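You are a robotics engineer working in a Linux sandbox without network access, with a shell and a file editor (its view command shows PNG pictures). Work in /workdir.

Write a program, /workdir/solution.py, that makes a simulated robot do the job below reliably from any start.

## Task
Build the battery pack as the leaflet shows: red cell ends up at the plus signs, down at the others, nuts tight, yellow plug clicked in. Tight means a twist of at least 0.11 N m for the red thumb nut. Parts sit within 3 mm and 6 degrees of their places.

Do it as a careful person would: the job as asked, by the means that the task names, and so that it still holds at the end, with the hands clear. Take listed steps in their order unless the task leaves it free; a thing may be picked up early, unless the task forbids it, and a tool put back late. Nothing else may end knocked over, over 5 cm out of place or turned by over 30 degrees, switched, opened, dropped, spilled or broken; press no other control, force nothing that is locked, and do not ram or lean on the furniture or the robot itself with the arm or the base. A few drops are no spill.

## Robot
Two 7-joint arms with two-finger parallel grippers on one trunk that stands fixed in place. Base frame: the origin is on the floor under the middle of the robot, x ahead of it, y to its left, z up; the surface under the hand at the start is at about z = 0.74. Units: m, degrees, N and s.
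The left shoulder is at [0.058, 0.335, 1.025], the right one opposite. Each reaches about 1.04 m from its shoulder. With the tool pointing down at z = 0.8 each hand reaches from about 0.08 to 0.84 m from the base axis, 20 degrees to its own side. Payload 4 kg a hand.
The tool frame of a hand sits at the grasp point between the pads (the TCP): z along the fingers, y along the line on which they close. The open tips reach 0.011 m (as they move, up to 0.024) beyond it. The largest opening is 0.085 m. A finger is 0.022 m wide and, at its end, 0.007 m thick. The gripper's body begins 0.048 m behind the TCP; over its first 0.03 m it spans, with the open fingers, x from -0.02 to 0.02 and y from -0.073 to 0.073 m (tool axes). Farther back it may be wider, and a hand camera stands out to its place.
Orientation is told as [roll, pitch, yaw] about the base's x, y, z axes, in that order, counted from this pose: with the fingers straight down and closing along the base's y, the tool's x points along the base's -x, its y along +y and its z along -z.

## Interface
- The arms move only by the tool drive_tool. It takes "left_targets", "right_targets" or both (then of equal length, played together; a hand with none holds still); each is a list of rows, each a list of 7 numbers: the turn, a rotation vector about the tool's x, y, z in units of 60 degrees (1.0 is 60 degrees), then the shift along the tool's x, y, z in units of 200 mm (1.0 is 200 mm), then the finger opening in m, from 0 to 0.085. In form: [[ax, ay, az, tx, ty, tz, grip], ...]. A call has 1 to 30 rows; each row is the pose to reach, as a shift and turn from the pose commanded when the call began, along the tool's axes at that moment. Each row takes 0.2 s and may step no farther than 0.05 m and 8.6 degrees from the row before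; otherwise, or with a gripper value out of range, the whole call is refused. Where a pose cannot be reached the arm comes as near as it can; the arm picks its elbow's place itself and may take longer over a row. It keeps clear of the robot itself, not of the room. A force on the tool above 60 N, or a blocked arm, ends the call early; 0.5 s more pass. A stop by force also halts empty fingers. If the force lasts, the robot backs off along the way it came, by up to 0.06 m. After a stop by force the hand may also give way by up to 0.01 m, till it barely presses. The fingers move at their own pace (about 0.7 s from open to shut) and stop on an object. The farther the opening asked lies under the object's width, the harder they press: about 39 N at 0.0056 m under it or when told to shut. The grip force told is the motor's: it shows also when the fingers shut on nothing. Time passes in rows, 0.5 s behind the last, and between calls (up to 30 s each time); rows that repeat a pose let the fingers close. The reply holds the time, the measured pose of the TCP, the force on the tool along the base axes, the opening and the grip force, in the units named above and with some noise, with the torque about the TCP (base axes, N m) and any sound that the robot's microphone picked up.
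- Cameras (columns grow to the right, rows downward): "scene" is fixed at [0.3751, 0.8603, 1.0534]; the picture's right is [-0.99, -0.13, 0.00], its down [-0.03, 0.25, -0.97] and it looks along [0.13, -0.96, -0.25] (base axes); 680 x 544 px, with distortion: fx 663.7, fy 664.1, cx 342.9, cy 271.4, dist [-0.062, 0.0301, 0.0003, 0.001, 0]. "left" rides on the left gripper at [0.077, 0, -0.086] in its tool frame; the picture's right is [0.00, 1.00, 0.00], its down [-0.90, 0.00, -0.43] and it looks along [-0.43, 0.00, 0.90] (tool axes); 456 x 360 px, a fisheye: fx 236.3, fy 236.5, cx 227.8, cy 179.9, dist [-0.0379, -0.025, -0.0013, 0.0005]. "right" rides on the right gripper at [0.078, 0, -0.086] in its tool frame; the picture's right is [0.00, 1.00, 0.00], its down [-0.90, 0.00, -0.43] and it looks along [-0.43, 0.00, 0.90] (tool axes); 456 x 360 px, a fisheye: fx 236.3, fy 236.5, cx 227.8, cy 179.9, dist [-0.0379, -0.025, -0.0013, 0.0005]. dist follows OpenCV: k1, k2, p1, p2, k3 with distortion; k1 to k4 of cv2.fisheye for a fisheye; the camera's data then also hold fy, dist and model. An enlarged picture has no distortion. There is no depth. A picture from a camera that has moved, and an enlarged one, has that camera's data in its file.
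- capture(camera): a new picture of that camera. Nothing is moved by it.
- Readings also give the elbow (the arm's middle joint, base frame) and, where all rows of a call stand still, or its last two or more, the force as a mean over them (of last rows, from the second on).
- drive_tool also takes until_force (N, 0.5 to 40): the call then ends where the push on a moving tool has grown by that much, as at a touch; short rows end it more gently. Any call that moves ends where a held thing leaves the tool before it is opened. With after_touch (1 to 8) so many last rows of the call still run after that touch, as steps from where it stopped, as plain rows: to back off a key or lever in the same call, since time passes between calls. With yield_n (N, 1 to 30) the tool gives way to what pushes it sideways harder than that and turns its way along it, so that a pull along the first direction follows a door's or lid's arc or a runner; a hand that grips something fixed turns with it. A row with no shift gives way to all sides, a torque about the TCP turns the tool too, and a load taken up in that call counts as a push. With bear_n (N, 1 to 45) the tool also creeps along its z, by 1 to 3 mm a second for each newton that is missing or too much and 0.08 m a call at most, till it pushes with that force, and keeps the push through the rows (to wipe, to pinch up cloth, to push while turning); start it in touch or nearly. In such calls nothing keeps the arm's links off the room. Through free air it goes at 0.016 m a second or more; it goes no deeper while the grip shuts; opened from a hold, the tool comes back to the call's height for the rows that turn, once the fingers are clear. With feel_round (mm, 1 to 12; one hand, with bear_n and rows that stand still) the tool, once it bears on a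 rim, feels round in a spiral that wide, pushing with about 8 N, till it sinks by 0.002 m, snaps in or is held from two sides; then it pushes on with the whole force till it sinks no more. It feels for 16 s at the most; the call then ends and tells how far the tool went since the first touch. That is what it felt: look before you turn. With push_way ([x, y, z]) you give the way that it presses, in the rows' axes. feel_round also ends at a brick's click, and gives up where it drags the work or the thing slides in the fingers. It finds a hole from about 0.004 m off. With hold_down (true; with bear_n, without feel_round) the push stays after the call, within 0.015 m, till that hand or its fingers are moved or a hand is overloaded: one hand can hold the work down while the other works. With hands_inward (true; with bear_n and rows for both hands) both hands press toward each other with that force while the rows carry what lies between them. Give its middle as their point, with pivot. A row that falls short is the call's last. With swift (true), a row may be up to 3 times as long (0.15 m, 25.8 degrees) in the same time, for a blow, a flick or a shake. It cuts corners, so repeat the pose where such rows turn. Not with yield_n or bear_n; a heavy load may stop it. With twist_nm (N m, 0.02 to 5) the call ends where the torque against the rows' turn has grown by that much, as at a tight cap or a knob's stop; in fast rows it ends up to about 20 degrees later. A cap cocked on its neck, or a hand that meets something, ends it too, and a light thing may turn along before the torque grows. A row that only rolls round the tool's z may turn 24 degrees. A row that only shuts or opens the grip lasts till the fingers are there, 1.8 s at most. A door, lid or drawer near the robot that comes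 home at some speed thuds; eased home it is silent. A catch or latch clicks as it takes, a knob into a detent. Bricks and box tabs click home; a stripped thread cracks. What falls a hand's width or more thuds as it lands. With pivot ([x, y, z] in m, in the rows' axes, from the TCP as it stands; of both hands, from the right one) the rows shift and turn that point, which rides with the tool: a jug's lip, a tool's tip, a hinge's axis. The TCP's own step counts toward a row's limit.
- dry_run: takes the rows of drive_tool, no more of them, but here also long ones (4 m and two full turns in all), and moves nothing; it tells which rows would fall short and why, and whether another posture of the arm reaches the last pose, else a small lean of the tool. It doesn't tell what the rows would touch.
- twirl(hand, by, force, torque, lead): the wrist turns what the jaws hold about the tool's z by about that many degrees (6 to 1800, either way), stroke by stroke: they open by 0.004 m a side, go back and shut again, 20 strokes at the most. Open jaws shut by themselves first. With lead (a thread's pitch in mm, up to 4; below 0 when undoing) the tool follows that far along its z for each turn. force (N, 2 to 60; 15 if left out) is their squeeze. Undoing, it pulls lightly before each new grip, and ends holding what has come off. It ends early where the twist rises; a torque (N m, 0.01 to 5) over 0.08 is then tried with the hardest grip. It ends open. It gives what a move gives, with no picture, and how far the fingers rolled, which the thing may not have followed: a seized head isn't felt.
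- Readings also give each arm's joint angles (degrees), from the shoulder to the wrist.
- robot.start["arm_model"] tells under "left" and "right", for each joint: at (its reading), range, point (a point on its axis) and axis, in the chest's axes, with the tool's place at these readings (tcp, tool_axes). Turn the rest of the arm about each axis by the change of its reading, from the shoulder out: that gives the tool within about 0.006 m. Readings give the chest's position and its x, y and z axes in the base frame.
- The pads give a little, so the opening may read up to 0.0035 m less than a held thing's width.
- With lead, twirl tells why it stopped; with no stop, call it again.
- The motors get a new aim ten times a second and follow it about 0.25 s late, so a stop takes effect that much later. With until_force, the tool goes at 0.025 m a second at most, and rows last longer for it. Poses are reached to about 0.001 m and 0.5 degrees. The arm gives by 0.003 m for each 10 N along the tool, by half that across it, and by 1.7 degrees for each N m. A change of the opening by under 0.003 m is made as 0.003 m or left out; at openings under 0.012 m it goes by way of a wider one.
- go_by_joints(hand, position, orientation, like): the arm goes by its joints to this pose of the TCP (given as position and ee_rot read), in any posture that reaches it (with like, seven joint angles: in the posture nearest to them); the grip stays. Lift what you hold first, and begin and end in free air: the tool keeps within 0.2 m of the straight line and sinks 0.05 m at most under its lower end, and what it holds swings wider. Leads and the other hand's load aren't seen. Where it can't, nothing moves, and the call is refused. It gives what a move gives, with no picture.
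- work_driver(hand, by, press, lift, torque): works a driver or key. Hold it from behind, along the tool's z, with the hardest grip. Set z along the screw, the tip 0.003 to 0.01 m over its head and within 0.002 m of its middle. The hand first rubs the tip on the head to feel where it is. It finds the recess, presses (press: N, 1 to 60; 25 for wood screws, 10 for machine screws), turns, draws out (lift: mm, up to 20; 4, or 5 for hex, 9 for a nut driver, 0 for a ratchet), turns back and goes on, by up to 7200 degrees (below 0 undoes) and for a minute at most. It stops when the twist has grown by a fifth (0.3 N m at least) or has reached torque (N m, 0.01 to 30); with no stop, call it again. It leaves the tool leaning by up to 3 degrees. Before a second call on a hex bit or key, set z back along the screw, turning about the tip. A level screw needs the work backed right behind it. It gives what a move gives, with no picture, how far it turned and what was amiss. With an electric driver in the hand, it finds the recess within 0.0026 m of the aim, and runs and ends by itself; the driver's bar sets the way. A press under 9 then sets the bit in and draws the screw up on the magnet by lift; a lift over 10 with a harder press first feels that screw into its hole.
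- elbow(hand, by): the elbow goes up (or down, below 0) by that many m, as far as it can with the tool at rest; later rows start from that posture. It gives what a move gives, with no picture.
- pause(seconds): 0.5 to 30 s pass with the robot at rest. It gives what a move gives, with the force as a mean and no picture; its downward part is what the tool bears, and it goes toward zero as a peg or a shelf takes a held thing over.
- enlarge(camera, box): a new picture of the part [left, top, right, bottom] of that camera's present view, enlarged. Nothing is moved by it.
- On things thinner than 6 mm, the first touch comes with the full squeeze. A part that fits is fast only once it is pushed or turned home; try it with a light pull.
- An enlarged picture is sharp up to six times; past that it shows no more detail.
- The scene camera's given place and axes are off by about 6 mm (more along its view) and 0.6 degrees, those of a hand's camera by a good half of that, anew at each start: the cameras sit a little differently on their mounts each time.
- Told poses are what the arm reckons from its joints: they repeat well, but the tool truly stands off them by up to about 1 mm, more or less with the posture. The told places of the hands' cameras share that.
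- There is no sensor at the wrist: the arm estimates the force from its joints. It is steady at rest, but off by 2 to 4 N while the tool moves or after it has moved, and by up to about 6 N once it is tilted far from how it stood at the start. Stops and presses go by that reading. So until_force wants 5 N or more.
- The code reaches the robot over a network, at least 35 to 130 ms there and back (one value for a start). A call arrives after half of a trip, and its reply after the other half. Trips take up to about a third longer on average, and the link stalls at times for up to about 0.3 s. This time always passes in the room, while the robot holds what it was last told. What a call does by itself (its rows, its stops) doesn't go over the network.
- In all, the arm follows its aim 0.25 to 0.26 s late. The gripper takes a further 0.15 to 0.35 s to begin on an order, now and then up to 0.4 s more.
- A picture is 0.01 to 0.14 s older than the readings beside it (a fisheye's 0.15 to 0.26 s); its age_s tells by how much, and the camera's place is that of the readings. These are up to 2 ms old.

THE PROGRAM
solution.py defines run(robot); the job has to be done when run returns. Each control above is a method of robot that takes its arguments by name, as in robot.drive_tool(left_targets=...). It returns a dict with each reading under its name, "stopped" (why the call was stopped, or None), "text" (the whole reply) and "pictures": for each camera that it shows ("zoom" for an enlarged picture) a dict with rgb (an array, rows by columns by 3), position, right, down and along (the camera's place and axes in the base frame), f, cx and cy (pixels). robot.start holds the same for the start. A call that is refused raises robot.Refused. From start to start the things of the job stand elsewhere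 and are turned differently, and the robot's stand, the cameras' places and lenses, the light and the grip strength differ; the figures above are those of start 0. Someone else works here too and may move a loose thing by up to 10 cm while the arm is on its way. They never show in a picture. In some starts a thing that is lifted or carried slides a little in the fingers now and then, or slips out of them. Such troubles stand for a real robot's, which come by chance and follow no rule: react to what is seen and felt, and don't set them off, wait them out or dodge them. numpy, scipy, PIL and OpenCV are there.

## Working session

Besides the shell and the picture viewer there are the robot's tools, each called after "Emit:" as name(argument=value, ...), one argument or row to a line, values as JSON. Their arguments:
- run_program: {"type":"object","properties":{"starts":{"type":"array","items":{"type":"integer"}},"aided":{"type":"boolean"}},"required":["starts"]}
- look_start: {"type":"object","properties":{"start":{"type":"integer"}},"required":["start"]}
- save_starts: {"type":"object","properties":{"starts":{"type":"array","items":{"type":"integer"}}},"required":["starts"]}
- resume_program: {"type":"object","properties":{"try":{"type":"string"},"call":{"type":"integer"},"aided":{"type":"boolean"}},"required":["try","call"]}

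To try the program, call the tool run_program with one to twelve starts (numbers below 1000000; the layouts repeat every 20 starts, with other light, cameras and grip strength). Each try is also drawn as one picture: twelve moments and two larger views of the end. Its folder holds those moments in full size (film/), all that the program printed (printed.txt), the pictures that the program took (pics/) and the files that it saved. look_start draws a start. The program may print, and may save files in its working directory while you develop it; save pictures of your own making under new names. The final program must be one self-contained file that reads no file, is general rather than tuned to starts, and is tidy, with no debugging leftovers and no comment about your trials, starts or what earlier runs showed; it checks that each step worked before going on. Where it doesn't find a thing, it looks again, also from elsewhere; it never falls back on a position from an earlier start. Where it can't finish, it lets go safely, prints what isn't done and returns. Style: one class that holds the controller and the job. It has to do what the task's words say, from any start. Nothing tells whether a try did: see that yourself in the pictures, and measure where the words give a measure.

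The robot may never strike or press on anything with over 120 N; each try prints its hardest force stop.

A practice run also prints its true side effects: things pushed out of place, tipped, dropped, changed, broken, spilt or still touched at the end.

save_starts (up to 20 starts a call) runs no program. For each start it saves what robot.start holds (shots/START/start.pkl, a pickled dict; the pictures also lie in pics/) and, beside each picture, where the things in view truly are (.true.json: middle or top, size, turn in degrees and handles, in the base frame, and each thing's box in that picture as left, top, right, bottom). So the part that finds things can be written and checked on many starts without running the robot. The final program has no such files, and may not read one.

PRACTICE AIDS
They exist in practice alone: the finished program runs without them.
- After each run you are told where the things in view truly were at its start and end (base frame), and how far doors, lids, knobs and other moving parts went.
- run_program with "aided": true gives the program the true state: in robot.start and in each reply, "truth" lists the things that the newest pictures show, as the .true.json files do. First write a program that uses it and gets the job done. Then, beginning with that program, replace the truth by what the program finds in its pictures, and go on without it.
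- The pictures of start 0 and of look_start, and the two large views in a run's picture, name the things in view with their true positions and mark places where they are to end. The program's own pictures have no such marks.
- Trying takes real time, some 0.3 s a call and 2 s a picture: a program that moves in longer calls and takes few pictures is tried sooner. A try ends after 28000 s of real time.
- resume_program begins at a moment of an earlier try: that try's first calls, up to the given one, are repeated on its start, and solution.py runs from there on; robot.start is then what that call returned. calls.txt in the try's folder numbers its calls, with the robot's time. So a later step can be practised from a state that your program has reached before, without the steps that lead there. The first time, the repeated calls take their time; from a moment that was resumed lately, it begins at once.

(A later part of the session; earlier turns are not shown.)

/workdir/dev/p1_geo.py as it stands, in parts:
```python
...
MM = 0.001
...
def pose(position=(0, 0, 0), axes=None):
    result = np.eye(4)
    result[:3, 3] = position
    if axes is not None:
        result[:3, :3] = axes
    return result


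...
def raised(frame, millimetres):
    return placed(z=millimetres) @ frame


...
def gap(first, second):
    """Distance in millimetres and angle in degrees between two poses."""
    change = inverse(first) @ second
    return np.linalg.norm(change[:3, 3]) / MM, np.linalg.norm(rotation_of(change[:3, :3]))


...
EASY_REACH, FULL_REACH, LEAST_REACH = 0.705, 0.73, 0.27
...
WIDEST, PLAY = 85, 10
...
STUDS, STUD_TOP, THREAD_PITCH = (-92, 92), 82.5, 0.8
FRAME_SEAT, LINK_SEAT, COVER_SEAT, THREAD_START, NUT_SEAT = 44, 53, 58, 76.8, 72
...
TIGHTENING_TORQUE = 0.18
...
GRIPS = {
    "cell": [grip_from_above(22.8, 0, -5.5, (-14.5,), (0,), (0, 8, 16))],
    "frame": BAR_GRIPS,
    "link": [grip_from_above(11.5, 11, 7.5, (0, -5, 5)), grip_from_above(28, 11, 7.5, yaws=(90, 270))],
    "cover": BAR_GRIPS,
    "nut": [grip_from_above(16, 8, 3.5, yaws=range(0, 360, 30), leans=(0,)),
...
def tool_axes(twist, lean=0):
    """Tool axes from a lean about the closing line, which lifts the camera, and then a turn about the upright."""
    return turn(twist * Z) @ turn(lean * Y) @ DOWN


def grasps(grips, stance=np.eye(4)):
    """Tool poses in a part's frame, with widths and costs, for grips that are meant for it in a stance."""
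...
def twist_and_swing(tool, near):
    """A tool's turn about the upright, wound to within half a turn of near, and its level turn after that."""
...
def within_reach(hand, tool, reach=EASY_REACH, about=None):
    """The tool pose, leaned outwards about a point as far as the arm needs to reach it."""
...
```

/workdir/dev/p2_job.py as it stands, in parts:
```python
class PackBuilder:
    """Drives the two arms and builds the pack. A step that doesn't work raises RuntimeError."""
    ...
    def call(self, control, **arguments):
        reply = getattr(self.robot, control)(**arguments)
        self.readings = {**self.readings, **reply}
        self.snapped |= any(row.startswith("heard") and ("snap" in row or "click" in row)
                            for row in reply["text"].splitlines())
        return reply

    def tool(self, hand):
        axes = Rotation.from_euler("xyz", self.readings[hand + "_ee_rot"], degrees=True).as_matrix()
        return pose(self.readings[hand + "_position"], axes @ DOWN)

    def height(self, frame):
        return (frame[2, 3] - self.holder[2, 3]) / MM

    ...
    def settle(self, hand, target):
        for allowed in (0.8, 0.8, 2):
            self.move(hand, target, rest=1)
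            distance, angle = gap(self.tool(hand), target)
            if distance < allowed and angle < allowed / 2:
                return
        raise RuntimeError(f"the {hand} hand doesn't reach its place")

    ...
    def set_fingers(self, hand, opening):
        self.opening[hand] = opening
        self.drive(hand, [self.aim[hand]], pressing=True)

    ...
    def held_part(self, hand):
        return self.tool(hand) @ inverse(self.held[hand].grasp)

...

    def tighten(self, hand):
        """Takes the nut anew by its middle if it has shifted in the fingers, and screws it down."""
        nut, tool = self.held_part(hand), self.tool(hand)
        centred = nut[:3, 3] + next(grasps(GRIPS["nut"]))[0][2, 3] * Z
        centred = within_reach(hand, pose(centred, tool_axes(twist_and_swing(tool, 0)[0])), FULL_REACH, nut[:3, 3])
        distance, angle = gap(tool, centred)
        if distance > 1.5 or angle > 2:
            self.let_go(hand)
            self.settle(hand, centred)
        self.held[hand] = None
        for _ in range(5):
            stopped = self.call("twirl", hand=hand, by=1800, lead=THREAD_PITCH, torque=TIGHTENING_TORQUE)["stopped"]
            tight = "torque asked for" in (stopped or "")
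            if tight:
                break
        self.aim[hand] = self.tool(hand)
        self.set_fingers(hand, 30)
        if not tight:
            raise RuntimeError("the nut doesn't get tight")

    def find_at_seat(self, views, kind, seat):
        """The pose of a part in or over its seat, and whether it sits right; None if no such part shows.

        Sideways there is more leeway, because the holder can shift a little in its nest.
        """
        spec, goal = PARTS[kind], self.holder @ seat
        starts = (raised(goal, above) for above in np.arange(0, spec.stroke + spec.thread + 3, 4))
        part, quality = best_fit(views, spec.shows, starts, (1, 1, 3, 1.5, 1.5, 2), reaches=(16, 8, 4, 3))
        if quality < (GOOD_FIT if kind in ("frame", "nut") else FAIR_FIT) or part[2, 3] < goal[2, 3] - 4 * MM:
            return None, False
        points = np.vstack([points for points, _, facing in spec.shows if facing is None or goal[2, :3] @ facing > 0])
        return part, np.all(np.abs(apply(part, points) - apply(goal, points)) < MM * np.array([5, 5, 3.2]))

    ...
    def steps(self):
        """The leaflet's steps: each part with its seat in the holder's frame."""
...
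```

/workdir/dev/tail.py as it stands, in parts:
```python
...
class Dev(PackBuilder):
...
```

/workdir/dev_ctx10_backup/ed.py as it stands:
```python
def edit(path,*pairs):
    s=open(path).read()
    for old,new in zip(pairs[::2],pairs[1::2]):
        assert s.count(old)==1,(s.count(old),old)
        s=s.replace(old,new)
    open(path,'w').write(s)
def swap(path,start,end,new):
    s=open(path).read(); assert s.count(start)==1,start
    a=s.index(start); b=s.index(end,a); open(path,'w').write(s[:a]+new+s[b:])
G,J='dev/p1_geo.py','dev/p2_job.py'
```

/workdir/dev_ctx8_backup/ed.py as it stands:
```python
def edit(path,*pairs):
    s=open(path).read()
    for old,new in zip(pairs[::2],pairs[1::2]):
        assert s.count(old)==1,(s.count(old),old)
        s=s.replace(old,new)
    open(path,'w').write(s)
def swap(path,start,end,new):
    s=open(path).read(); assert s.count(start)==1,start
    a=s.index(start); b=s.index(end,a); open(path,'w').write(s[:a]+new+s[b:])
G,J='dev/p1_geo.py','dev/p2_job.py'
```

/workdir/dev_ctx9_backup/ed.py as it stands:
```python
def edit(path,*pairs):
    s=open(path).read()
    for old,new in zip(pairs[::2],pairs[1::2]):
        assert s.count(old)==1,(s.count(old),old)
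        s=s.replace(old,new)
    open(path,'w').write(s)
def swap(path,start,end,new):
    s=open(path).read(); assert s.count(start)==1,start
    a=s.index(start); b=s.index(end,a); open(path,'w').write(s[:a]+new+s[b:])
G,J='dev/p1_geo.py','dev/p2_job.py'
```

```bash
cd /workdir; export OMP_NUM_THREADS=1; python3 - <<'E'
import sys; sys.path.insert(0,'dev')
from ed import *
swap(J,'    def tighten(self, hand):','    def find_at_seat(','''    def tighten(self, hand):
        """Screws the held nut down in short goes.

        The hand creeps as it turns, so it is set back round the nut before each go. Once the thread
        has caught it grips a little higher, which keeps the fingertips well clear of the cover.
        """
        nut, width, higher, stopped = self.held_part(hand), self.held[hand].width, 0, ""
        self.held[hand] = None
        for _ in range(12):
            middle = nut[:3, 3] + (next(grasps(GRIPS["nut"]))[0][2, 3] + higher * MM) * Z
            upright = tool_axes(twist_and_swing(self.tool(hand), 0)[0])
            centred = within_reach(hand, pose(middle, upright), FULL_REACH, nut[:3, 3])
            distance, angle = gap(self.tool(hand), centred)
            if distance > 1.5 or angle > 2:
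                self.set_fingers(hand, width + PLAY)
                self.settle(hand, centred)
            reply = self.call("twirl", hand=hand, by=450, lead=THREAD_PITCH, torque=TIGHTENING_TORQUE)
            self.aim[hand], stopped, higher = self.tool(hand), reply["stopped"] or "", 1.5
            if "torque asked for" in stopped or "nothing" in stopped:
                break
            nut = raised(nut, -min(THREAD_PITCH * reply["fingers rolled"] / 360, self.height(nut) - NUT_SEAT))
        self.set_fingers(hand, 30)
        if "torque asked for" not in stopped:
            raise RuntimeError("the nut doesn't get tight")

''')
open('dev/exp_nut.py','w').write('''
Dev.steps = lambda s: [x for x in PackBuilder.steps(s) if x[0] in ('frame', 'cover', 'nut')]
''')
E
grep -n "twirl" -A3 dev/fake.py | head; f=runs/031_start1501/log.txt; awk '/=== STEP link/{f++} /^FAILED/{exit} f==2' $f | grep "fit examine\|PICK\|PRINT\|TRUE\|DROP\|fit pick\|spot link\|put_down<\|reach\|stopped" | grep -v "set_f\|lift<put" | cut -c1-250 | head -40
```

```text
46:    def twirl(s,hand,by,**k): s.r[hand+'_opening']=.024; return s.reply(stopped=random.choice([None,'the torque asked for']))
47-def fit(views,shape,start,slack,axes=None,reaches=None): return start,(0.9 if random.random()>P else 0.1)
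48-def best_fit(views,shape,starts,*a,**k):
49-    st=list(starts); return st[0],(0.9 if random.random()>P else 0.1)
   spot link 467 ['[577.34 -384.99 739.82 | 0.0 -0.0 85.0]', '[496.37 -411.07 739.80 | 0.0 -0.0 80.3]']
   spot link 469 ['[578.22 -386.67 739.82 | 0.0 -0.0 84.5]', '[497.39 -412.16 739.80 | 0.0 -0.0 76.9]']
   fit examine link [470] x1 q 1.00 [578.63 -387.24 740.80 | 3.3 -4.8 84.2] d [-0.53 -0.46 0.98 | -0.7 -5.2 -0.2]
PICK link [578.63 -387.24 740.80 | 0.0 0.0 84.3] right cost 13.6 [0.00 0.00 31.50 | 0.0 0.0 180.0]
   fit pick link [472] x1 q 0.99 [578.81 -386.86 740.63 | 0.3 -0.4 84.3] d [0.39 -0.14 -0.18 | -0.0 -0.5 -0.0]
DROP link right [335.34 -80.06 38.12 | -0.0 0.2 178.8]
   TRUE copper link [359. -50.   7.] yaw -23 tilt 180 [0.74, 0.755]
PRINT Trouble: the link slipped out of the right hand.
   spot link 484 []
   spot link 486 ['[391.29 -354.31 739.78 | 0.0 -0.0 63.3]', '[495.76 -411.58 739.79 | 0.0 -0.0 79.9]']
   spot link 488 ['[392.98 -355.28 739.78 | 0.0 -0.0 64.9]']
PICK link [393.02 -353.53 747.20 | -0.0 -0.0 -116.6] right cost 13.6 [0.00 0.00 31.50 | 0.0 0.0 0.0]
   fit pick link [494] x1 q 0.85 [392.85 -353.70 746.56 | -0.8 -0.9 -116.6] d [0.23 -0.08 -0.64 | 0.3 -0.9 -0.0]
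PRINT Trouble: the right hand missed the link.
   spot link 502 []
   spot link 504 ['[391.24 -354.41 739.78 | 0.0 -0.0 63.6]', '[501.04 -401.34 739.80 | -0.0 -0.0 100.9]']
   spot link 506 ['[392.06 -354.66 739.78 | 0.0 -0.0 65.0]', '[496.21 -411.06 739.80 | 0.0 -0.0 81.9]']
PICK link [392.75 -354.28 746.04 | -0.0 -0.0 -116.8] right cost 14.1 [5.00 0.00 31.50 | 0.0 0.0 0.0]
   fit pick link [512] x1 q 0.84 [392.23 -354.01 746.04 | -1.3 -1.1 -116.7] d [-0.01 -0.58 0.01 | 0.2 -1.4 0.1]
   TRUE copper link [358. -51.   7.] yaw -23 tilt 180 [0.74, 0.755]
PRINT Trouble: the right hand missed the link.
   spot link 520 []
   spot link 522 ['[390.68 -353.06 739.78 | 0.0 -0.0 62.5]', '[495.91 -412.08 739.79 | 0.0 -0.0 79.3]']
   spot link 524 ['[391.90 -354.87 739.78 | 0.0 -0.0 63.5]']
PICK link [391.52 -353.06 747.20 | 0.0 0.0 62.5] right cost 13.6 [0.00 0.00 31.50 | 0.0 0.0 180.0]
   fit pick link [530] x1 q 0.85 [391.44 -353.21 746.31 | -0.9 0.9 62.7] d [-0.17 0.00 -0.89 | -0.3 1.2 0.2]
PRINT Trouble: the right hand missed the link.
   spot link 539 []
   spot link 541 ['[390.21 -354.91 739.78 | 0.0 -0.0 59.1]']
   spot link 543 ['[390.50 -353.86 739.78 | 0.0 -0.0 62.3]', '[496.63 -411.28 739.80 | 0.0 -0.0 80.5]']
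PICK link [391.54 -353.42 746.81 | 0.0 0.0 62.7] right cost 14.1 [-5.00 0.00 31.50 | 0.0 0.0 180.0]
   fit pick link [549] x1 q 0.84 [391.29 -353.09 746.16 | -1.1 1.2 62.6] d [0.18 0.38 -0.65 | -0.3 1.5 -0.1]
   TRUE copper link [357. -52.   7.] yaw -24 tilt 180 [0.74, 0.755]
PRINT Trouble: the right hand missed the link.
```

```bash
cd /workdir && ls && ls dev && wc -l dev/p1_geo.py dev/p2_job.py && grep -n "def " dev/p2_job.py
```

```text
dev
dev_ctx10_backup
dev_ctx2_backup
dev_ctx4_backup
dev_ctx5_backup
dev_ctx6_backup
dev_ctx7_backup
dev_ctx8_backup
dev_ctx9_backup
pics
runs
shots
solution.py
start0
b_plug.py
b_rest.py
bars.py
base.py
build.py
bundle.py
cal0.pkl
dv.py
dv2.py
e1.py
e2.py
e3.py
ed.py
exp_cock.py
exp_drop.py
exp_frame.py
exp_many.py
exp_nut.py
exp_off.py
exp_plug.py
exp_probe.py
exp_turn.py
fake.py
geo.py
geo2.py
handov.py
lg.sh
m.png
m2.png
m3.png
m_cell.png
m_link.png
m_nut.png
mont.py
obs.pkl
p1_geo.py
p2_job.py
qs.py
refit.py
stops.py
sum.py
t1.py
t2.py
t3.py
t4.py
t5.py
t6.py
t7.py
t8.py
t9.py
t_area.py
t_bars.py
t_cal.py
t_cal2.py
t_cal3.py
t_cal4.py
t_cov.py
t_cov2.py
t_dip.py
t_elbow.py
t_ext.py
t_ff.py
t_fr.py
t_front.py
t_gr.py
t_green.py
t_h0.py
t_lv.py
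t_q.py
t_q2.py
t_raw.py
t_rel.py
t_shift.py
t_shift2.py
t_take.py
t_tr.py
t_turn.py
t_tw.py
t_v.py
tail.py
truth.py
vis0.py
  723 dev/p1_geo.py
  987 dev/p2_job.py
 1710 total
6:    def __init__(self, robot):
24:    def call(self, control, **arguments):
31:    def tool(self, hand):
35:    def height(self, frame):
38:    def drive(self, hand, path, pressing=False, **options):
68:    def move(self, hand, target, step=25, rest=0, **options):
71:    def bear(self, hand, force, rows=15, **options):
76:    def lift(self, hand, millimetres, rest=0):
84:    def settle(self, hand, target):
92:    def route(self, hand, target, level):
97:        def aloft(tool):
104:        def withdrawn(tool):
127:    def travel(self, hand, target):
129:        def free(tool):
141:    def park(self, hand):
146:    def unwind(self):
157:    def make_room_for(self, hand):
160:    def set_fingers(self, hand, opening):
164:    def take_hold(self, kind, choice):
174:    def check_hold(self, hand):
181:    def let_go(self, hand):
185:    def held_part(self, hand):
190:    def fixtures(self):
193:    def strain(self, hand, tool, opening, obstacles):
204:    def best_grasp(self, hand, options, part, obstacles, later=None):
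220:    def placing(self, hand, kind, seat, grasp, width):
229:    def vantage(self, hand, point, twist, height, slant=STEEP):
245:    def view(self, hand, picture):
252:    def capture(self, hand):
255:    def zoom(self, hand, points, margin=10):
266:    def close_ups(self, hand, kind, part):
272:    def plan_view(self, view, height, hidden_by=()):
287:    def bench_view(self, view, height, hidden_by=None):
293:    def spot(self, view, kind):
316:    def clutter(self, view, kind=None, part=None):
328:    def fit_loose(self, views, kind, guess, doubts=(0,), level=False):
337:    def fit_fallen(self, views, kind, guess):
343:        def credit(result):
380:    def measure_held(self, hand):
396:    def balance_colours(self, hand):
404:    def find_holder(self):
415:    def study_front(self):
436:    def contacts(self, view, leeway):
461:    def calibrate(self, hand):
463:        def errors(change):
488:    def locate(self, hand, features):
506:    def search(self, kind):
524:    def examine(self, hand, kind, guess):
529:        def look(slant):
560:    def pick(self, found, choice):
577:    def close_on(self, kind, part, choice):
590:    def fetch(self, hand, kind, later=None, stance=np.eye(4)):
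592:        def direct(part, obstacles):
609:    def relay(self, found, direct):
611:        def awry(hand, grasp, width):
616:        def later(spot, obstacles):
635:    def offering(self, hand, kind, grasp):
642:    def second_grasp(self, kind, first):
644:        def later(grasp, width):
653:    def free_spot(self, hand, kind, hold, later=None, part=None):
680:    def put_down(self, hand, spot):
688:    def set_aside(self, hand):
695:    def fetch_upright(self, kind, seat):
697:        def later(grasp, width):
714:    def hand_over(self, meeting, taking):
741:    def fitter(self, kind, seat):
747:    def line_up(self, hand, kind, seat):
776:    def shortfall(self, hand, goal):
781:    def enter(self, hand, goal):
803:    def push_home(self, hand, goal):
812:    def tighten(self, hand):
837:    def find_at_seat(self, views, kind, seat):
850:    def look_over_seat(self, hand, kind, seat):
859:    def retake(self, hand, kind, seat):
886:    def install(self, kind, seat):
914:    def recover(self, giving_up=False):
929:    def attempt(self, action, *arguments):
938:    def complete(self, kind, seat):
951:    def prepare(self):
962:    def steps(self):
973:    def build(self):
986:def run(robot):
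```

```bash
cd /workdir && cat dev/build.py && grep -n "def tighten" -A60 dev/p2_job.py
```

```text
"""python3 dev/build.py [final] [stop=N] [resume=RUN:CALL]"""
import sys,pickle,glob
opt=dict(a.split('=') if '=' in a else (a,1) for a in sys.argv[1:])
s=open('dev/p1_geo.py').read()+open('dev/p2_job.py').read()
if 'final' not in opt:
    res=None
    if 'resume' in opt:
        r,c=opt['resume'].split(':'); st=pickle.load(open(glob.glob(f'runs/{r}*/dev.pkl')[0],'rb'))[2]; res=(int(c),st[int(c)])
    s+=open('dev/tail.py').read()+(open('dev/exp_%s.py'%opt['exp']).read() if 'exp' in opt else '')+'\nSTOP=%r\nRESUME=%r\n'%(int(opt['stop']) if 'stop' in opt else None,res)
open('solution.py','w').write(s)
compile(s,'solution.py','exec')
812:    def tighten(self, hand):
813-        """Screws the held nut down in short goes.
814-
815-        The hand creeps as it turns, so it is set back round the nut before each go. Once the thread
816-        has caught it grips a little higher, which keeps the fingertips well clear of the cover.
817-        """
818-        nut, width, higher, stopped = self.held_part(hand), self.held[hand].width, 0, ""
819-        self.held[hand] = None
820-        for _ in range(12):
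821-            middle = nut[:3, 3] + (next(grasps(GRIPS["nut"]))[0][2, 3] + higher * MM) * Z
822-            upright = tool_axes(twist_and_swing(self.tool(hand), 0)[0])
823-            centred = within_reach(hand, pose(middle, upright), FULL_REACH, nut[:3, 3])
824-            distance, angle = gap(self.tool(hand), centred)
825-            if distance > 1.5 or angle > 2:
826-                self.set_fingers(hand, width + PLAY)
827-                self.settle(hand, centred)
828-            reply = self.call("twirl", hand=hand, by=450, lead=THREAD_PITCH, torque=TIGHTENING_TORQUE)
829-            self.aim[hand], stopped, higher = self.tool(hand), reply["stopped"] or "", 1.5
830-            if "torque asked for" in stopped or "nothing" in stopped:
831-                break
832-            nut = raised(nut, -min(THREAD_PITCH * reply["fingers rolled"] / 360, self.height(nut) - NUT_SEAT))
833-        self.set_fingers(hand, 30)
834-        if "torque asked for" not in stopped:
835-            raise RuntimeError("the nut doesn't get tight")
836-
837-    def find_at_seat(self, views, kind, seat):
838-        """The pose of a part in or over its seat, and whether it sits right; None if no such part shows.
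839-
840-        Sideways there is more leeway, because the holder can shift a little in its nest.
841-        """
842-        spec, goal = PARTS[kind], self.holder @ seat
843-        starts = (raised(goal, above) for above in np.arange(0, spec.stroke + spec.thread + 3, 4))
844-        part, quality = best_fit(views, spec.shows, starts, (1, 1, 3, 1.5, 1.5, 2), reaches=(16, 8, 4, 3))
845-        if quality < (GOOD_FIT if kind in ("frame", "nut") else FAIR_FIT) or part[2, 3] < goal[2, 3] - 4 * MM:
846-            return None, False
847-        points = np.vstack([points for points, _, facing in spec.shows if facing is None or goal[2, :3] @ facing > 0])
848-        return part, np.all(np.abs(apply(part, points) - apply(goal, points)) < MM * np.array([5, 5, 3.2]))
849-
850-    def look_over_seat(self, hand, kind, seat):
851-        """Like find_at_seat, with views from above and from the front."""
852-        views, above = [], apply(self.holder, [seat[0, 3], 0, max(seat[2, 3], 60 * MM)])
853-        self.make_room_for(hand)
854-        for twist, slant in ((90, STEEP), (0, 0.4)):
855-            self.travel(hand, self.vantage(hand, above, twist * SIDES[hand], 180, slant))
856-            views += self.close_ups(hand, kind, self.holder @ seat)
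857-        return self.find_at_seat(views, kind, seat)
858-
859-    def retake(self, hand, kind, seat):
860-        """Grips a part that was left at its seat, if there is one. Gives its goal if it is past the rim.
861-
862-        Otherwise it is lifted off, or threaded anew if it hangs cocked on the studs. A part that has
863-        been pushed in is never pulled out, lest the pack come along.
864-        """
865-        spec, (part, _) = PARTS[kind], self.look_over_seat(hand, kind, seat)
866-        if part is None:
867-            return None
868-        goal = raised(self.holder @ seat, spec.thread)
869-        rise = self.height(part) - self.height(goal)
870-        standing = pose(part[:3, 3], goal[:3, :3])
871-        grip, stance = (TAKING_GRIPS[kind], inverse(pose(axes=seat[:3, :3]))) if kind in TAKING_GRIPS else (
872-            GRIPS[kind][0], np.eye(4))
```

```bash
cd /workdir && sed -n 1,505p dev/p2_job.py
```

```text
class PackBuilder:
    """Drives the two arms and builds the pack. A step that doesn't work raises RuntimeError."""

    def __init__(self, robot):
        self.robot, self.readings = robot, robot.start
        self.opening = dict.fromkeys(SIDES, WIDEST)
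        self.aim = {hand: self.tool(hand) for hand in SIDES}
        self.held = dict.fromkeys(SIDES)
        self.cameras = {hand: SimpleNamespace(lens=robot.start["pictures"][hand], correction=np.eye(4), gains=1,
                                              mount=inverse(self.tool(hand)) @ told_pose(robot.start["pictures"][hand]))
                        for hand in SIDES}
        self.holder = pose((0.55, 0, BENCH_HEIGHT), turn(-90 * Z))
        self.leaflet = np.zeros((0, 3))
        self.pack = HOLDER_POINTS
        self.plus, self.fitted, self.bumps, self.misses = [], [], [], []
        self.spilled, self.wound = set(), set(SIDES)
        self.located = self.over_seat = self.entered = self.snapped = False
        self.variation = 0

    # Moving the arms.

    def call(self, control, **arguments):
        reply = getattr(self.robot, control)(**arguments)
        self.readings = {**self.readings, **reply}
        self.snapped |= any(row.startswith("heard") and ("snap" in row or "click" in row)
                            for row in reply["text"].splitlines())
        return reply

    def tool(self, hand):
        axes = Rotation.from_euler("xyz", self.readings[hand + "_ee_rot"], degrees=True).as_matrix()
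        return pose(self.readings[hand + "_position"], axes @ DOWN)

    def height(self, frame):
        return (frame[2, 3] - self.holder[2, 3]) / MM

    def drive(self, hand, path, pressing=False, **options):
        """Runs the tool through the poses and tells whether it was stopped at a touch.

        Rows count from the commanded pose, which is reckoned along as the aim. The readings correct
        that reckoning in free air, but not while the tool may be pressing on something.
        """
        for first in range(0, len(path), 30):
            targets = path[first:first + 30]
            steps = [inverse(self.aim[hand]) @ target for target in targets]
            rows = [np.r_[rotation_of(step[:3, :3]) / 60, step[:3, 3] / 0.2, self.opening[hand] * MM].tolist()
                    for step in steps]
            reply = self.call("drive_tool", **{hand + "_targets": rows}, **options)
            stopped, limited, tool = reply["stopped"], "out of reach" in reply["text"], self.tool(hand)
            distance, angle = gap(targets[-1], tool)
            trust = 1 if stopped or limited else 0 if pressing else 1 if distance > 1.5 or angle > 0.9 else 0.25
            self.aim[hand] = between(targets[-1], tool, trust)
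            if stopped and "held thing" in stopped:
                self.call("pause", seconds=0.5)
            fell_short = limited and (distance > 10 or angle > 5)
            if fell_short or self.readings[hand + "_joint angles"][5] < 0:
                self.wound.add(hand)
            self.check_hold(hand)
            if fell_short:
                raise RuntimeError(f"the {hand} arm is at its limit")
            if stopped and not options:
                raise RuntimeError(f"the {hand} arm was {stopped}")
            if stopped:
                return True
        return False

    def move(self, hand, target, step=25, rest=0, **options):
        return self.drive(hand, line(self.aim[hand], target, step) + [target] * rest, **options)

    def bear(self, hand, force, rows=15, **options):
        """Pushes straight down. The push stays on afterwards."""
        self.drive(hand, [self.aim[hand]] * rows, bear_n=force, push_way=(-self.aim[hand][2, :3]).tolist(), **options)
        self.aim[hand] = raised(self.tool(hand), -GIVE * self.readings[hand + "_contact_force"][2])

    def lift(self, hand, millimetres, rest=0):
        """Goes straight up from where the tool is, however hard it was pressing."""
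        tool = self.tool(hand)
        target = within_reach(hand, raised(tool, millimetres), FULL_REACH)
        self.drive(hand, [tool] + line(tool, target, 10) + [target] * rest)
        if gap(self.tool(hand), target)[0] > 4:
            self.move(hand, target, rest=rest)

    def settle(self, hand, target):
        for allowed in (0.8, 0.8, 2):
            self.move(hand, target, rest=1)
            distance, angle = gap(self.tool(hand), target)
            if distance < allowed and angle < allowed / 2:
                return
        raise RuntimeError(f"the {hand} hand doesn't reach its place")

    def route(self, hand, target, level):
        """A path to a target on which hand and part cross the bench at a level or above it.

        Large moves and turns are made well in front of the leaflet, and in the lane if a part is held.
        """
        def aloft(tool):
            low = (apply(tool, bulk)[:, 2].min() - self.holder[2, 3]) / MM
            tool = raised(tool, max(level - low, 0))
            while stretch(hand, tool) < LEAST_REACH:
                tool = raised(tool, 5)
            return within_reach(hand, tool, FULL_REACH)

        def withdrawn(tool):
            across = (inverse(self.holder) @ tool)[1, 3]
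            depth = across - PARTS[held.kind].lane * MM if held else max(across, tool[0, 3] - 0.56, 0)
            return pose(tool[:3, 3] - depth * self.holder[:3, 1], tool[:3, :3])

        held, here, bulk = self.held[hand], self.aim[hand], hand_corners(self.opening[hand])
        step = 22 if held else 40
        if held:
            bulk = np.vstack([bulk, apply(inverse(held.grasp), block(*PARTS[held.kind].extent))])
        if gap(here, self.aim[OTHER[hand]])[0] < 95:
            here = here @ placed(z=-60)
        roll = SIDES[hand] * self.readings[hand + "_joint angles"][6]
        winding = (twist_and_swing(target, middle_twist(hand, target))[0]
                   - twist_and_swing(here, middle_twist(hand, here) - roll)[0])
        out, back = [aloft(here)], [aloft(target)]
        if abs(winding) > 20 or np.linalg.norm((target - here)[:2, 3]) > 70 * MM:
            out, back = out + [withdrawn(out[0])], [withdrawn(back[0])] + back
        stops, points = out + back, [self.aim[hand], here, out[0]]
        for start, end in zip(stops, stops[1:]):
            points += map(aloft, line(start, end, step, winding if start is out[-1] else 0, 7.4))
        legs = [(start, end) for start, end in zip(points, points[1:] + [target]) if max(gap(start, end)) > 0.1]
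        return [tool for start, end in legs for tool in line(start, end, step + 6)]

    def travel(self, hand, target):
        """Goes over everything on the bench. A part is carried gently, and no higher than it has to be."""
        def free(tool):
            return min(clearance(fixtures, tool, held.width),
                       distances(fixtures, tool @ inverse(held.grasp), PARTS[held.kind].extent).min()) > 7

        held, start, fixtures = self.held[hand], self.aim[hand], self.fixtures()
        for level in LEVELS if held else LEVELS[-1:]:
            path = self.route(hand, target, level)
            if held and all(free(tool) for tool, following in zip([start] + path, path)
                            if np.linalg.norm((following - start)[:2, 3]) > MM):
                break
        self.drive(hand, path + [target] * 3)

    def park(self, hand):
        place = PARKING * [1, SIDES[hand], 1]
        if np.linalg.norm(self.tool(hand)[:3, 3] - place) > 20 * MM:
            self.travel(hand, pose(place, tool_axes(PARKED_TWIST * SIDES[hand])))

    def unwind(self):
        """Parks each arm whose joints may be wound up, and gives it a posture that leaves them room."""
        while self.wound:
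            hand = min(self.wound)
            self.attempt(self.park, hand)
            self.wound.remove(hand)
            with suppress(self.robot.Refused):
                self.call("go_by_joints", hand=hand, position=(PARKING * [1, SIDES[hand], 1]).tolist(),
                          orientation=[0, 0, PARKED_TWIST * SIDES[hand]], like=PARKED_JOINTS)
                self.aim[hand] = self.tool(hand)

    def make_room_for(self, hand):
        self.park(OTHER[hand])

    def set_fingers(self, hand, opening):
        self.opening[hand] = opening
        self.drive(hand, [self.aim[hand]], pressing=True)

    def take_hold(self, kind, choice):
        hand = choice.hand
        self.set_fingers(hand, 0)
        if not -4 < self.readings[hand + "_opening"] / MM - choice.width < max(2.5, choice.width / 9):
            self.misses.append(choice.grasp)
            self.set_fingers(hand, choice.width + PLAY)
            self.move(hand, self.aim[hand] @ placed(z=-40))
            raise RuntimeError(f"the {hand} hand missed the {kind}")
        self.held[hand] = SimpleNamespace(kind=kind, width=choice.width, grasp=choice.grasp, chances=1)

    def check_hold(self, hand):
        held = self.held[hand]
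        if held and self.readings[hand + "_opening"] / MM < held.width - 6:
            self.held[hand] = None
            self.spilled.add(held.kind)
            raise RuntimeError(f"the {held.kind} slipped out of the {hand} hand")

    def let_go(self, hand):
        width, self.held[hand] = self.held[hand].width, None
        self.set_fingers(hand, width + PLAY)

    def held_part(self, hand):
        return self.tool(hand) @ inverse(self.held[hand].grasp)

    # Choosing poses.

    def fixtures(self):
        return np.vstack([apply(self.holder, self.pack), apply(self.holder, WALL_POINTS), self.leaflet, *self.bumps])

    def strain(self, hand, tool, opening, obstacles):
        """How awkward a tool pose is; infinite where it is out of reach or the hand would hit something."""
        reach = stretch(hand, tool)
        if not LEAST_REACH < reach <= FULL_REACH:
            return np.inf
        (bend, roll), room = wrist_angles(hand, tool), clearance(obstacles, tool, opening)
        if bend > 108 or room < -1:
            return np.inf
        return (4 * max(6 - room, 0) + max(reach - EASY_REACH, 0) / MM
                + 0.1 * max(roll - 100, 0) + 2 * max(roll - 150, 0))

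    def best_grasp(self, hand, options, part, obstacles, later=None):
        """The easiest of the grasps of a part, or None. later(grasp, width) is the cost of what follows.

        A grasp that has missed is less welcome.
        """
        best, least = None, np.inf
        for grasp, width, cost in sorted(options, key=lambda option: option[2]):
            if cost < least:
                cost += self.strain(hand, part @ grasp, width + PLAY, obstacles)
                cost += 40 * sum(max(gap(grasp, miss)) < 5 for miss in self.misses)
            if cost < least and later:
                cost += later(grasp, width)
            if cost < least:
                best, least = SimpleNamespace(hand=hand, grasp=grasp, width=width, cost=cost), cost
        return best

    def placing(self, hand, kind, seat, grasp, width):
        """The cost of setting a part on its seat with a grasp, and the easier way round to do it."""
        options, fixtures = [], self.fixtures()
        for yaw in (0, 180):
            option = turned_about(seat, seat[:3, 3], yaw * Z)
            tools = [raised(self.holder @ option @ grasp, above) for above in (0, PARTS[kind].stroke + 4)]
            options.append((sum(self.strain(hand, tool, width + PLAY, fixtures) for tool in tools), option))
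        return min(options, key=lambda option: option[0])

    def vantage(self, hand, point, twist, height, slant=STEEP):
        """A free tool pose, as near the twist as can be, whose camera looks down on a point."""
        best, fixtures = (np.inf, None), self.fixtures()
        for shift, extra in product((0, 60 * Y, -60 * Y, -70 * X, 120 * Y, -120 * Y), (0, 45, -45, 90, -90, 180)):
            axes = tool_axes(twist + extra)
            eye = point + MM * (height * (Z + slant * axes[:, 0]) + shift)
            tool = within_reach(hand, pose(eye - axes @ self.cameras[hand].mount[:3, 3], axes), about=point)
            cost = 0.1 * (abs(extra) + np.linalg.norm(shift))
            if cost < best[0]:
                best = min(best, (cost + self.strain(hand, tool, WIDEST + 20, fixtures), tool), key=lambda o: o[0])
        if best[1] is None:
            raise RuntimeError(f"the {hand} camera can't be brought over its aim")
        return best[1]

    # Seeing.

    def view(self, hand, picture):
        camera = self.cameras[hand]
        smooth = cv2.GaussianBlur((picture["rgb"] * camera.gains).astype(np.float32), (0, 0), 0.7)
        view = {**picture, "pose": told_pose(picture) @ camera.correction, "smooth": smooth}
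        hands = [(self.tool(side), self.readings[side + "_opening"] / MM) for side in SIDES]
        return {**view, "fingers": finger_mask(view, hands)}

    def capture(self, hand):
        return self.view(hand, self.call("capture", camera=hand)["pictures"][hand])

    def zoom(self, hand, points, margin=10):
        """An enlarged picture of the points."""
        camera = self.cameras[hand]
        pixels = project({**camera.lens, "pose": self.tool(hand) @ camera.mount @ camera.correction}, points)
        size = np.array(camera.lens["rgb"].shape[1::-1])
        low, high = np.clip(pixels.min(0), 0, size), np.clip(pixels.max(0), 0, size)
        half = int(np.clip((high - low).max() / 2 + margin, 38, size.min() / 2))
        middle = np.clip((low + high) / 2, half, size - half).astype(int)
        box = np.r_[middle - half, middle + half].tolist()
        return self.view(hand, self.call("enlarge", camera=hand, box=box)["pictures"]["zoom"])

    def close_ups(self, hand, kind, part):
        """Enlarged pictures of a part: one, or one for each half of a long part."""
        (start, end), width, heights = PARTS[kind].extent
        spans = [(start, 0), (0, end)] if end - start > 100 else [(start, end)]
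        return [self.zoom(hand, apply(part, block(span, width, heights))) for span in spans]

    def plan_view(self, view, height, hidden_by=()):
        """A wide picture laid on a level over the bench, and where it shows that level."""
        level = raised(self.holder, height)
        pixels = project(view, apply(level, PLAN))
        seen = ((pixels[..., 1] > 1) & (pixels[..., 1] < FINGER_ROW)
                & (np.linalg.norm(pixels - [view["cx"], view["cy"]], axis=2) < IMAGE_RADIUS)).astype(np.uint8)
        eye = apply(inverse(level), view["pose"][:3, 3])
        for points in hidden_by:
            points = apply(inverse(level), points)
            points = points[points[:, 2] < 0.9 * eye[2]]
            shadow = eye + (points - eye) * (eye[2] / (eye[2] - points[:, 2:]))
            corners = np.round((shadow - PLAN[0, 0])[:, :2] / MM / PLAN_STEP).astype(np.int32)
            cv2.fillConvexPoly(seen, cv2.convexHull(corners), 0)
        return sample(view["smooth"], pixels), seen > 0

    def bench_view(self, view, height, hidden_by=None):
        """A plan view without the leaflet, and without the pack or the given pieces of it."""
        pieces = [self.pack[self.pack[:, 2] > 7 * MM]] if hidden_by is None else hidden_by
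        rgb, seen = self.plan_view(view, height, [self.leaflet] + [apply(self.holder, piece) for piece in pieces])
        return rgb, ~grown(~seen, 3)

    def spot(self, view, kind):
        """Rough poses of what may be loose parts of a kind in a wide picture.

        One that has fallen may lie on the pack, and show larger or smaller than usual.
        """
        spec, hidden_by, leeway = PARTS[kind], None, (1, 1)
        if kind in self.spilled and kind != "frame":
            hidden_by = [apply(seat, block(*spec.extent)) for name, seat in self.fitted if name == kind]
            hidden_by, leeway = hidden_by + [SOCKET_SHAPE[0][0]], (0.2, 3)
        rgb, seen = self.bench_view(view, spec.seen_at, hidden_by)
        if kind == "frame":
            place, score = match_frame(rgb, seen & WORK_AREA)
            return [self.holder @ place] if score > 0.1 else []
        guesses, red = [], (likeness(rgb, "red") > 0.5) & seen
        for points, own in blobs((likeness(rgb, spec.colour) > 0.5) & seen):
            area, middle, yaw = len(points) * PLAN_STEP ** 2, points.mean(0), long_way(points)
            if leeway[0] * spec.area[0] < area < leeway[1] * spec.area[1] and WORK_AREA[own].mean() > 0.4:
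                red_end = PLAN[red & grown(own, 9)][:, :2] / MM
                if kind == "cell" and len(red_end):
                    yaw = np.degrees(np.arctan2(*(red_end.mean(0) - middle)[::-1]))
                guesses.append(placed(*middle, spec.lies_at, yaw) @ placed(x=-spec.middle))
        return [self.holder @ guess for guess in sorted(guesses, key=lambda guess: np.linalg.norm(guess[:2, 3]))]

    def clutter(self, view, kind=None, part=None):
        """Points on the tops of the coloured things in a wide picture, apart from one part."""
        rgb, seen = self.bench_view(view, 11)
        found = [self.fixtures()]
        for colour, top in CLUTTER_HEIGHTS.items():
            for points, _ in blobs((likeness(rgb, colour) > 0.5) & seen):
                points = apply(self.holder, MM * np.c_[points, np.full(len(points), top)])
                if part is not None and (colour != "wood" or len(points) * PLAN_STEP ** 2 < 700):
                    points = points[beside(points, kind, part) > 6]
                found.append(points[::2])
        return np.vstack(found)

    def fit_loose(self, views, kind, guess, doubts=(0,), level=False):
        """The pose near a guess of a part that lies still, and the share of its outline that fits."""
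        spec = PARTS[kind]
        slack = LEVEL_SLACK if level else (6, 6, spec.rise, 3, 3, 3)
        ground = pose(apply(guess, spec.middle * MM * X), turn(heading(guess) * Z))
        starts = (ground @ placed(yaw=doubt) @ placed(x, y, 0, yaw) @ inverse(ground) @ guess
                  for (x, y, yaw), doubt in product(NUDGES, doubts))
        return best_lengthwise(views, kind, best_fit(views, spec.shape, starts, slack), slack)

    def fit_fallen(self, views, kind, guess):
        """Like fit_loose, for a part that may lie any way up and on top of other things.

        Each view gives a start. One outline doesn't tell which way a part leans, so either way is tried.
        A pose counts for less the deeper it would reach into the bench.
        """
        def credit(result):
            return result[1] - 0.03 * max((floor - lowest(kind, result[0])) / MM - 2, 0)

        spec, best, floor = PARTS[kind], (guess, 0), self.holder[2, 3]
        centre = apply(guess, spec.centre)
        for roll in (0, 90, -90, 180) if spec.long else ():
            lying = at_rest(kind, turned_about(guess, centre, roll * guess[:3, 0]), floor)
            for across in range(-20, 21, 4):
                start = pose(across * MM * guess[:3, 1]) @ lying
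                best = max(best, fit(views, spec.shape, start, LEVEL_SLACK, reaches=(9, 9, 6, 4, 3)), key=QUALITY)
        if best[1] > FAIR_FIT:
            best = max(best, self.fit_loose(views, kind, best[0], level=True), key=QUALITY)
        if best[1] > SURE_FIT:
            return best
        sight = views[0]["pose"][:3, 3] - centre
        places = [centre + MM * (1.6 * np.array([x, y, 0]) + rise * sight / sight[2])
                  for (x, y, yaw), rise in product(NUDGES, (0, 25, 55)) if not yaw]
        for view, stance in product(views, (np.zeros(3), *spec.stances)):
            yaws = range(0, 360, 45) if kind in ("nut", "plug") else (0, 180)
            starts = (pose(place, guess[:3, :3] @ turn(yaw * Z) @ turn(stance)) @ pose(-spec.centre)
                      for place, yaw in product(places, yaws))
            start, _ = best_fit([view], spec.shape, starts, (6, 6, 10, 3, 3, 3), reaches=(30, 20, 12, 6, 4, 3))
            lean = np.degrees(np.cross(start[:3, :3] @ turn(-stance) @ Z, Z))
            for share in (0, 1, 2):
                result = fit(views, spec.shape, turned_about(start, apply(start, spec.centre), share * lean), [6] * 6)
                best = max(best, result, key=credit)
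        part, quality = best
        if spec.face is not None and abs(tilt(kind, part) - 90) > 45:
            flipped = turned_about(part, apply(part, spec.centre), 180 * part[:3, 0])
            flipped, _ = fit(views, spec.shape, flipped, (6, 6, 6, 1, 1, 1))
            upright, inverted = sorted((part, flipped), key=lambda part: tilt(kind, part))
            part = upright if shows_face(views, kind, upright) else inverted
        lying = at_rest(kind, part, floor)
        if abs(apply(lying, spec.centre) - apply(part, spec.centre))[2] < 3.5 * MM and gap(lying, part)[1] < 25:
            part, _ = fit(views, spec.shape, lying, LEVEL_SLACK)
        return part, quality

    def measure_held(self, hand):
        """Finds how the held part sits in the fingers; it may have slid or swung between them."""
        held, tool = self.held[hand], self.tool(hand)
        expected, pads = self.held_part(hand), apply(tool, 15 * MM * Z)
        starts = (raised(turned_about(expected, pads, swing * tool[:3, 1]), -slide)
                  for swing, slide in product((0, 12, -12, 30, -30), (0, 4, 8, -4, 13)))
        views, slack = self.close_ups(hand, held.kind, expected), (3, 1, 3, 0.7, 5, 0.7)
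        first = best_fit(views, PARTS[held.kind].shape, starts, slack, tool[:3, :3])
        part, quality = best_lengthwise(views, held.kind, first, slack, tool[:3, :3])
        if quality < PARTS[held.kind].least_fit:
            raise RuntimeError(f"the {held.kind} can't be made out in the {hand} hand")
        held.grasp = inverse(part) @ tool
        return part

    # Getting to know the bench.

    def balance_colours(self, hand):
        """Makes the bench round the holder a plain grey, and returns the picture that this was judged by."""
        view = self.capture(hand)
        rgb, seen = self.plan_view(view, 0)
        near = (np.abs(PLAN[..., 0]) < 300 * MM) & (np.abs(PLAN[..., 1]) < 120 * MM)
        self.cameras[hand].gains *= BENCH_BRIGHTNESS / np.median(rgb[seen & near], axis=0)
        return self.view(hand, view)

    def find_holder(self):
        self.make_room_for("right")
        for x, y, lean in ((0.46, -0.03, 15), (0.52, -0.2, 20), (0.46, 0.14, 20), (0.38, -0.03, 0)):
            self.travel("right", pose((x, y, 1.03), tool_axes(0, -lean)))
            rgb, seen = self.plan_view(self.capture("right"), 12)
            place, score = match_holder(rgb, seen & (apply(self.holder, PLAN)[..., 0] < 0.84))
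            if score > HOLDER_SCORE:
                self.holder = self.holder @ place
                return
        raise RuntimeError("the holder wasn't found")

    def study_front(self):
        """Reads the signs and finds the leaflet. Tells for each pocket whether it has a plus sign."""
        for side, back, height in ((0, 55, 240), (50, 70, 270), (-50, 40, 220)):
            place = apply(self.holder, MM * np.array([side, -back, height]))
            self.travel("right", within_reach("right", pose(place, tool_axes(heading(self.holder) + 90, -27))))
            view = self.balance_colours("right")
            rgb, seen = self.plan_view(view, 12)
            place, score = match_holder(rgb, seen & (np.linalg.norm(PLAN, axis=2) < 180 * MM))
            if score < HOLDER_SCORE:
                continue
            self.holder = self.holder @ place
            leaflet, score = match_leaflet({name: self.plan_view(view, z) for name, z in DRAWING_HEIGHTS.items()})
            face = self.zoom("right", apply(self.holder, block((-85, 85), (-18, -18), (5, 25))))
            signs = [project(face, apply(self.holder, block((x - 7, x + 7), (-18, -18), (5, 25), 1))) for x in POCKETS]
            reds = np.array([likeness(sample(face["smooth"], sign[None]), "red").mean() for sign in signs])
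            plus = reds > 0.01 + reds.max() / 4
            if score > LEAFLET_SCORE and plus.sum() == 3:
                self.leaflet = apply(self.holder @ leaflet, LEAFLET_POINTS)
                return plus
        raise RuntimeError("the signs or the leaflet weren't made out")

    def contacts(self, view, leeway):
        """The contacts that are in plain sight: their places on the holder and their pixels.

        All show about equally far from where they are expected, and by leeway millimetres at most.
        Those that are partly hidden help to tell which is which.
        """
        warmth, patches, matches = view["smooth"][..., 0] - view["smooth"][..., 2], [], []
        count, labels = cv2.connectedComponents((likeness(view["smooth"], "copper") > 0.5).astype(np.uint8))
        for patch in (labels == label for label in range(1, count) if np.sum(labels == label) > 100):
            rows, columns = np.nonzero(cv2.dilate(patch.astype(np.uint8), np.ones((7, 7))))
            weights = np.clip((warmth[rows, columns] / np.median(warmth[patch]) - 0.15) / 0.7, 0, 1)
            patches.append((np.average(np.c_[columns, rows], 0, weights), weights.sum()))
        for x, (pixel, size) in product(POCKETS, patches):
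            rim = ring(x, CONTACT_HEIGHT, CONTACT_RADIUS)
            sight = (inverse(self.holder) @ view["pose"])[:3, 3] - rim.mean(0)
            expected = project(view, apply(self.holder, rim)).astype(np.float32)
            area = cv2.contourArea(expected)
            miss = (pixel - expected.mean(0)) * CONTACT_RADIUS / np.sqrt(area / np.pi)
            if size < 3 * area and np.linalg.norm(miss) < leeway:
                plain = 0.8 < size / area < 1 + leeway / 70 and sight[2] > 0.89 * np.linalg.norm(sight)
                matches.append(SimpleNamespace(miss=miss, place=rim.mean(0), pixel=pixel, plain=plain))
        groups = ([match for match in matches if np.linalg.norm(match.miss - miss) < 8]
                  for miss in sorted((match.miss for match in matches), key=np.linalg.norm))
        return [(match.place, match.pixel) for match in max(groups, key=len, default=[]) if match.plain]

    def calibrate(self, hand):
        """Finds the camera's true place on the hand, and the holder's on the bench, from views all round it."""
        def errors(change):
            correction, place = pose(MM * change[:3], turn(change[3:6])), holder @ placed(*change[6:])
            misses = [(project({**view, "pose": told_pose(view) @ correction}, apply(place, point)) - pixel)
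                      / view["f"] * 800 for view, point, pixel in sightings]
            return np.r_[np.ravel(misses), change[:3] / 4, change[3:6] / 0.4, (place[2, 3] - BENCH_HEIGHT) / MM / 2]

        self.make_room_for(hand)
        holder, sightings, change = self.holder, [], np.zeros(10)
        camera = self.cameras[hand]
        for twist, along, across, height, lean in CALIBRATION_VIEWS:
            point = apply(self.holder, MM * np.array([along, across, CONTACT_HEIGHT]))
            tool = self.vantage(hand, point, heading(self.holder) + 90 + twist * SIDES[hand], height)
            self.travel(hand, turned_about(tool, point, -lean * Y) if tool[2, 2] < -0.99 else tool)
            if not sightings:
                self.balance_colours(hand)
            leeway = 12 if change.any() else 28
            view = self.zoom(hand, apply(self.holder, block((-72, 72), (-8, 8), (10, 10))), leeway)
            sightings += [(view, point, pixel) for point, pixel in self.contacts(view, leeway)]
            if len(sightings) > 3:
                change = least_squares(errors, change, loss="soft_l1").x
                camera.correction = pose(MM * change[:3], turn(change[3:6]))
                self.holder = holder @ placed(*change[6:])
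        if len(sightings) < 16 or np.median(np.abs(errors(change))) > 1.5:
            raise RuntimeError(f"the {hand} camera couldn't be calibrated")

    def locate(self, hand, features):
        """Measures anew where the holder is, by its studs or its socket. It can shift a little in its nest."""
        self.make_room_for(hand)
        for aside in (-38, -45, -55) if self.held[hand] else (0, -20, -35):
            views = []
            for cloud, _, _ in features:
                top = apply(self.holder, [cloud[:, 0].mean(), aside * MM, max(cloud[:, 2].max(), 70 * MM)])
                self.travel(hand, self.vantage(hand, top, 90 * SIDES[hand], 170, slant=0))
                views.append(self.zoom(hand, apply(self.holder, cloud)))
            slack = (2, 2, 0.01, 0.01, 0.01, 1 if len(features) > 1 else 0.01)
            holder, quality = fit(views, features, self.holder, slack, reaches=(20, 12, 6, 4, 3))
            if quality > FAIR_FIT:
                self.holder, self.located = holder, True
                return
        raise RuntimeError("the holder couldn't be measured")

    # Fetching parts.
```

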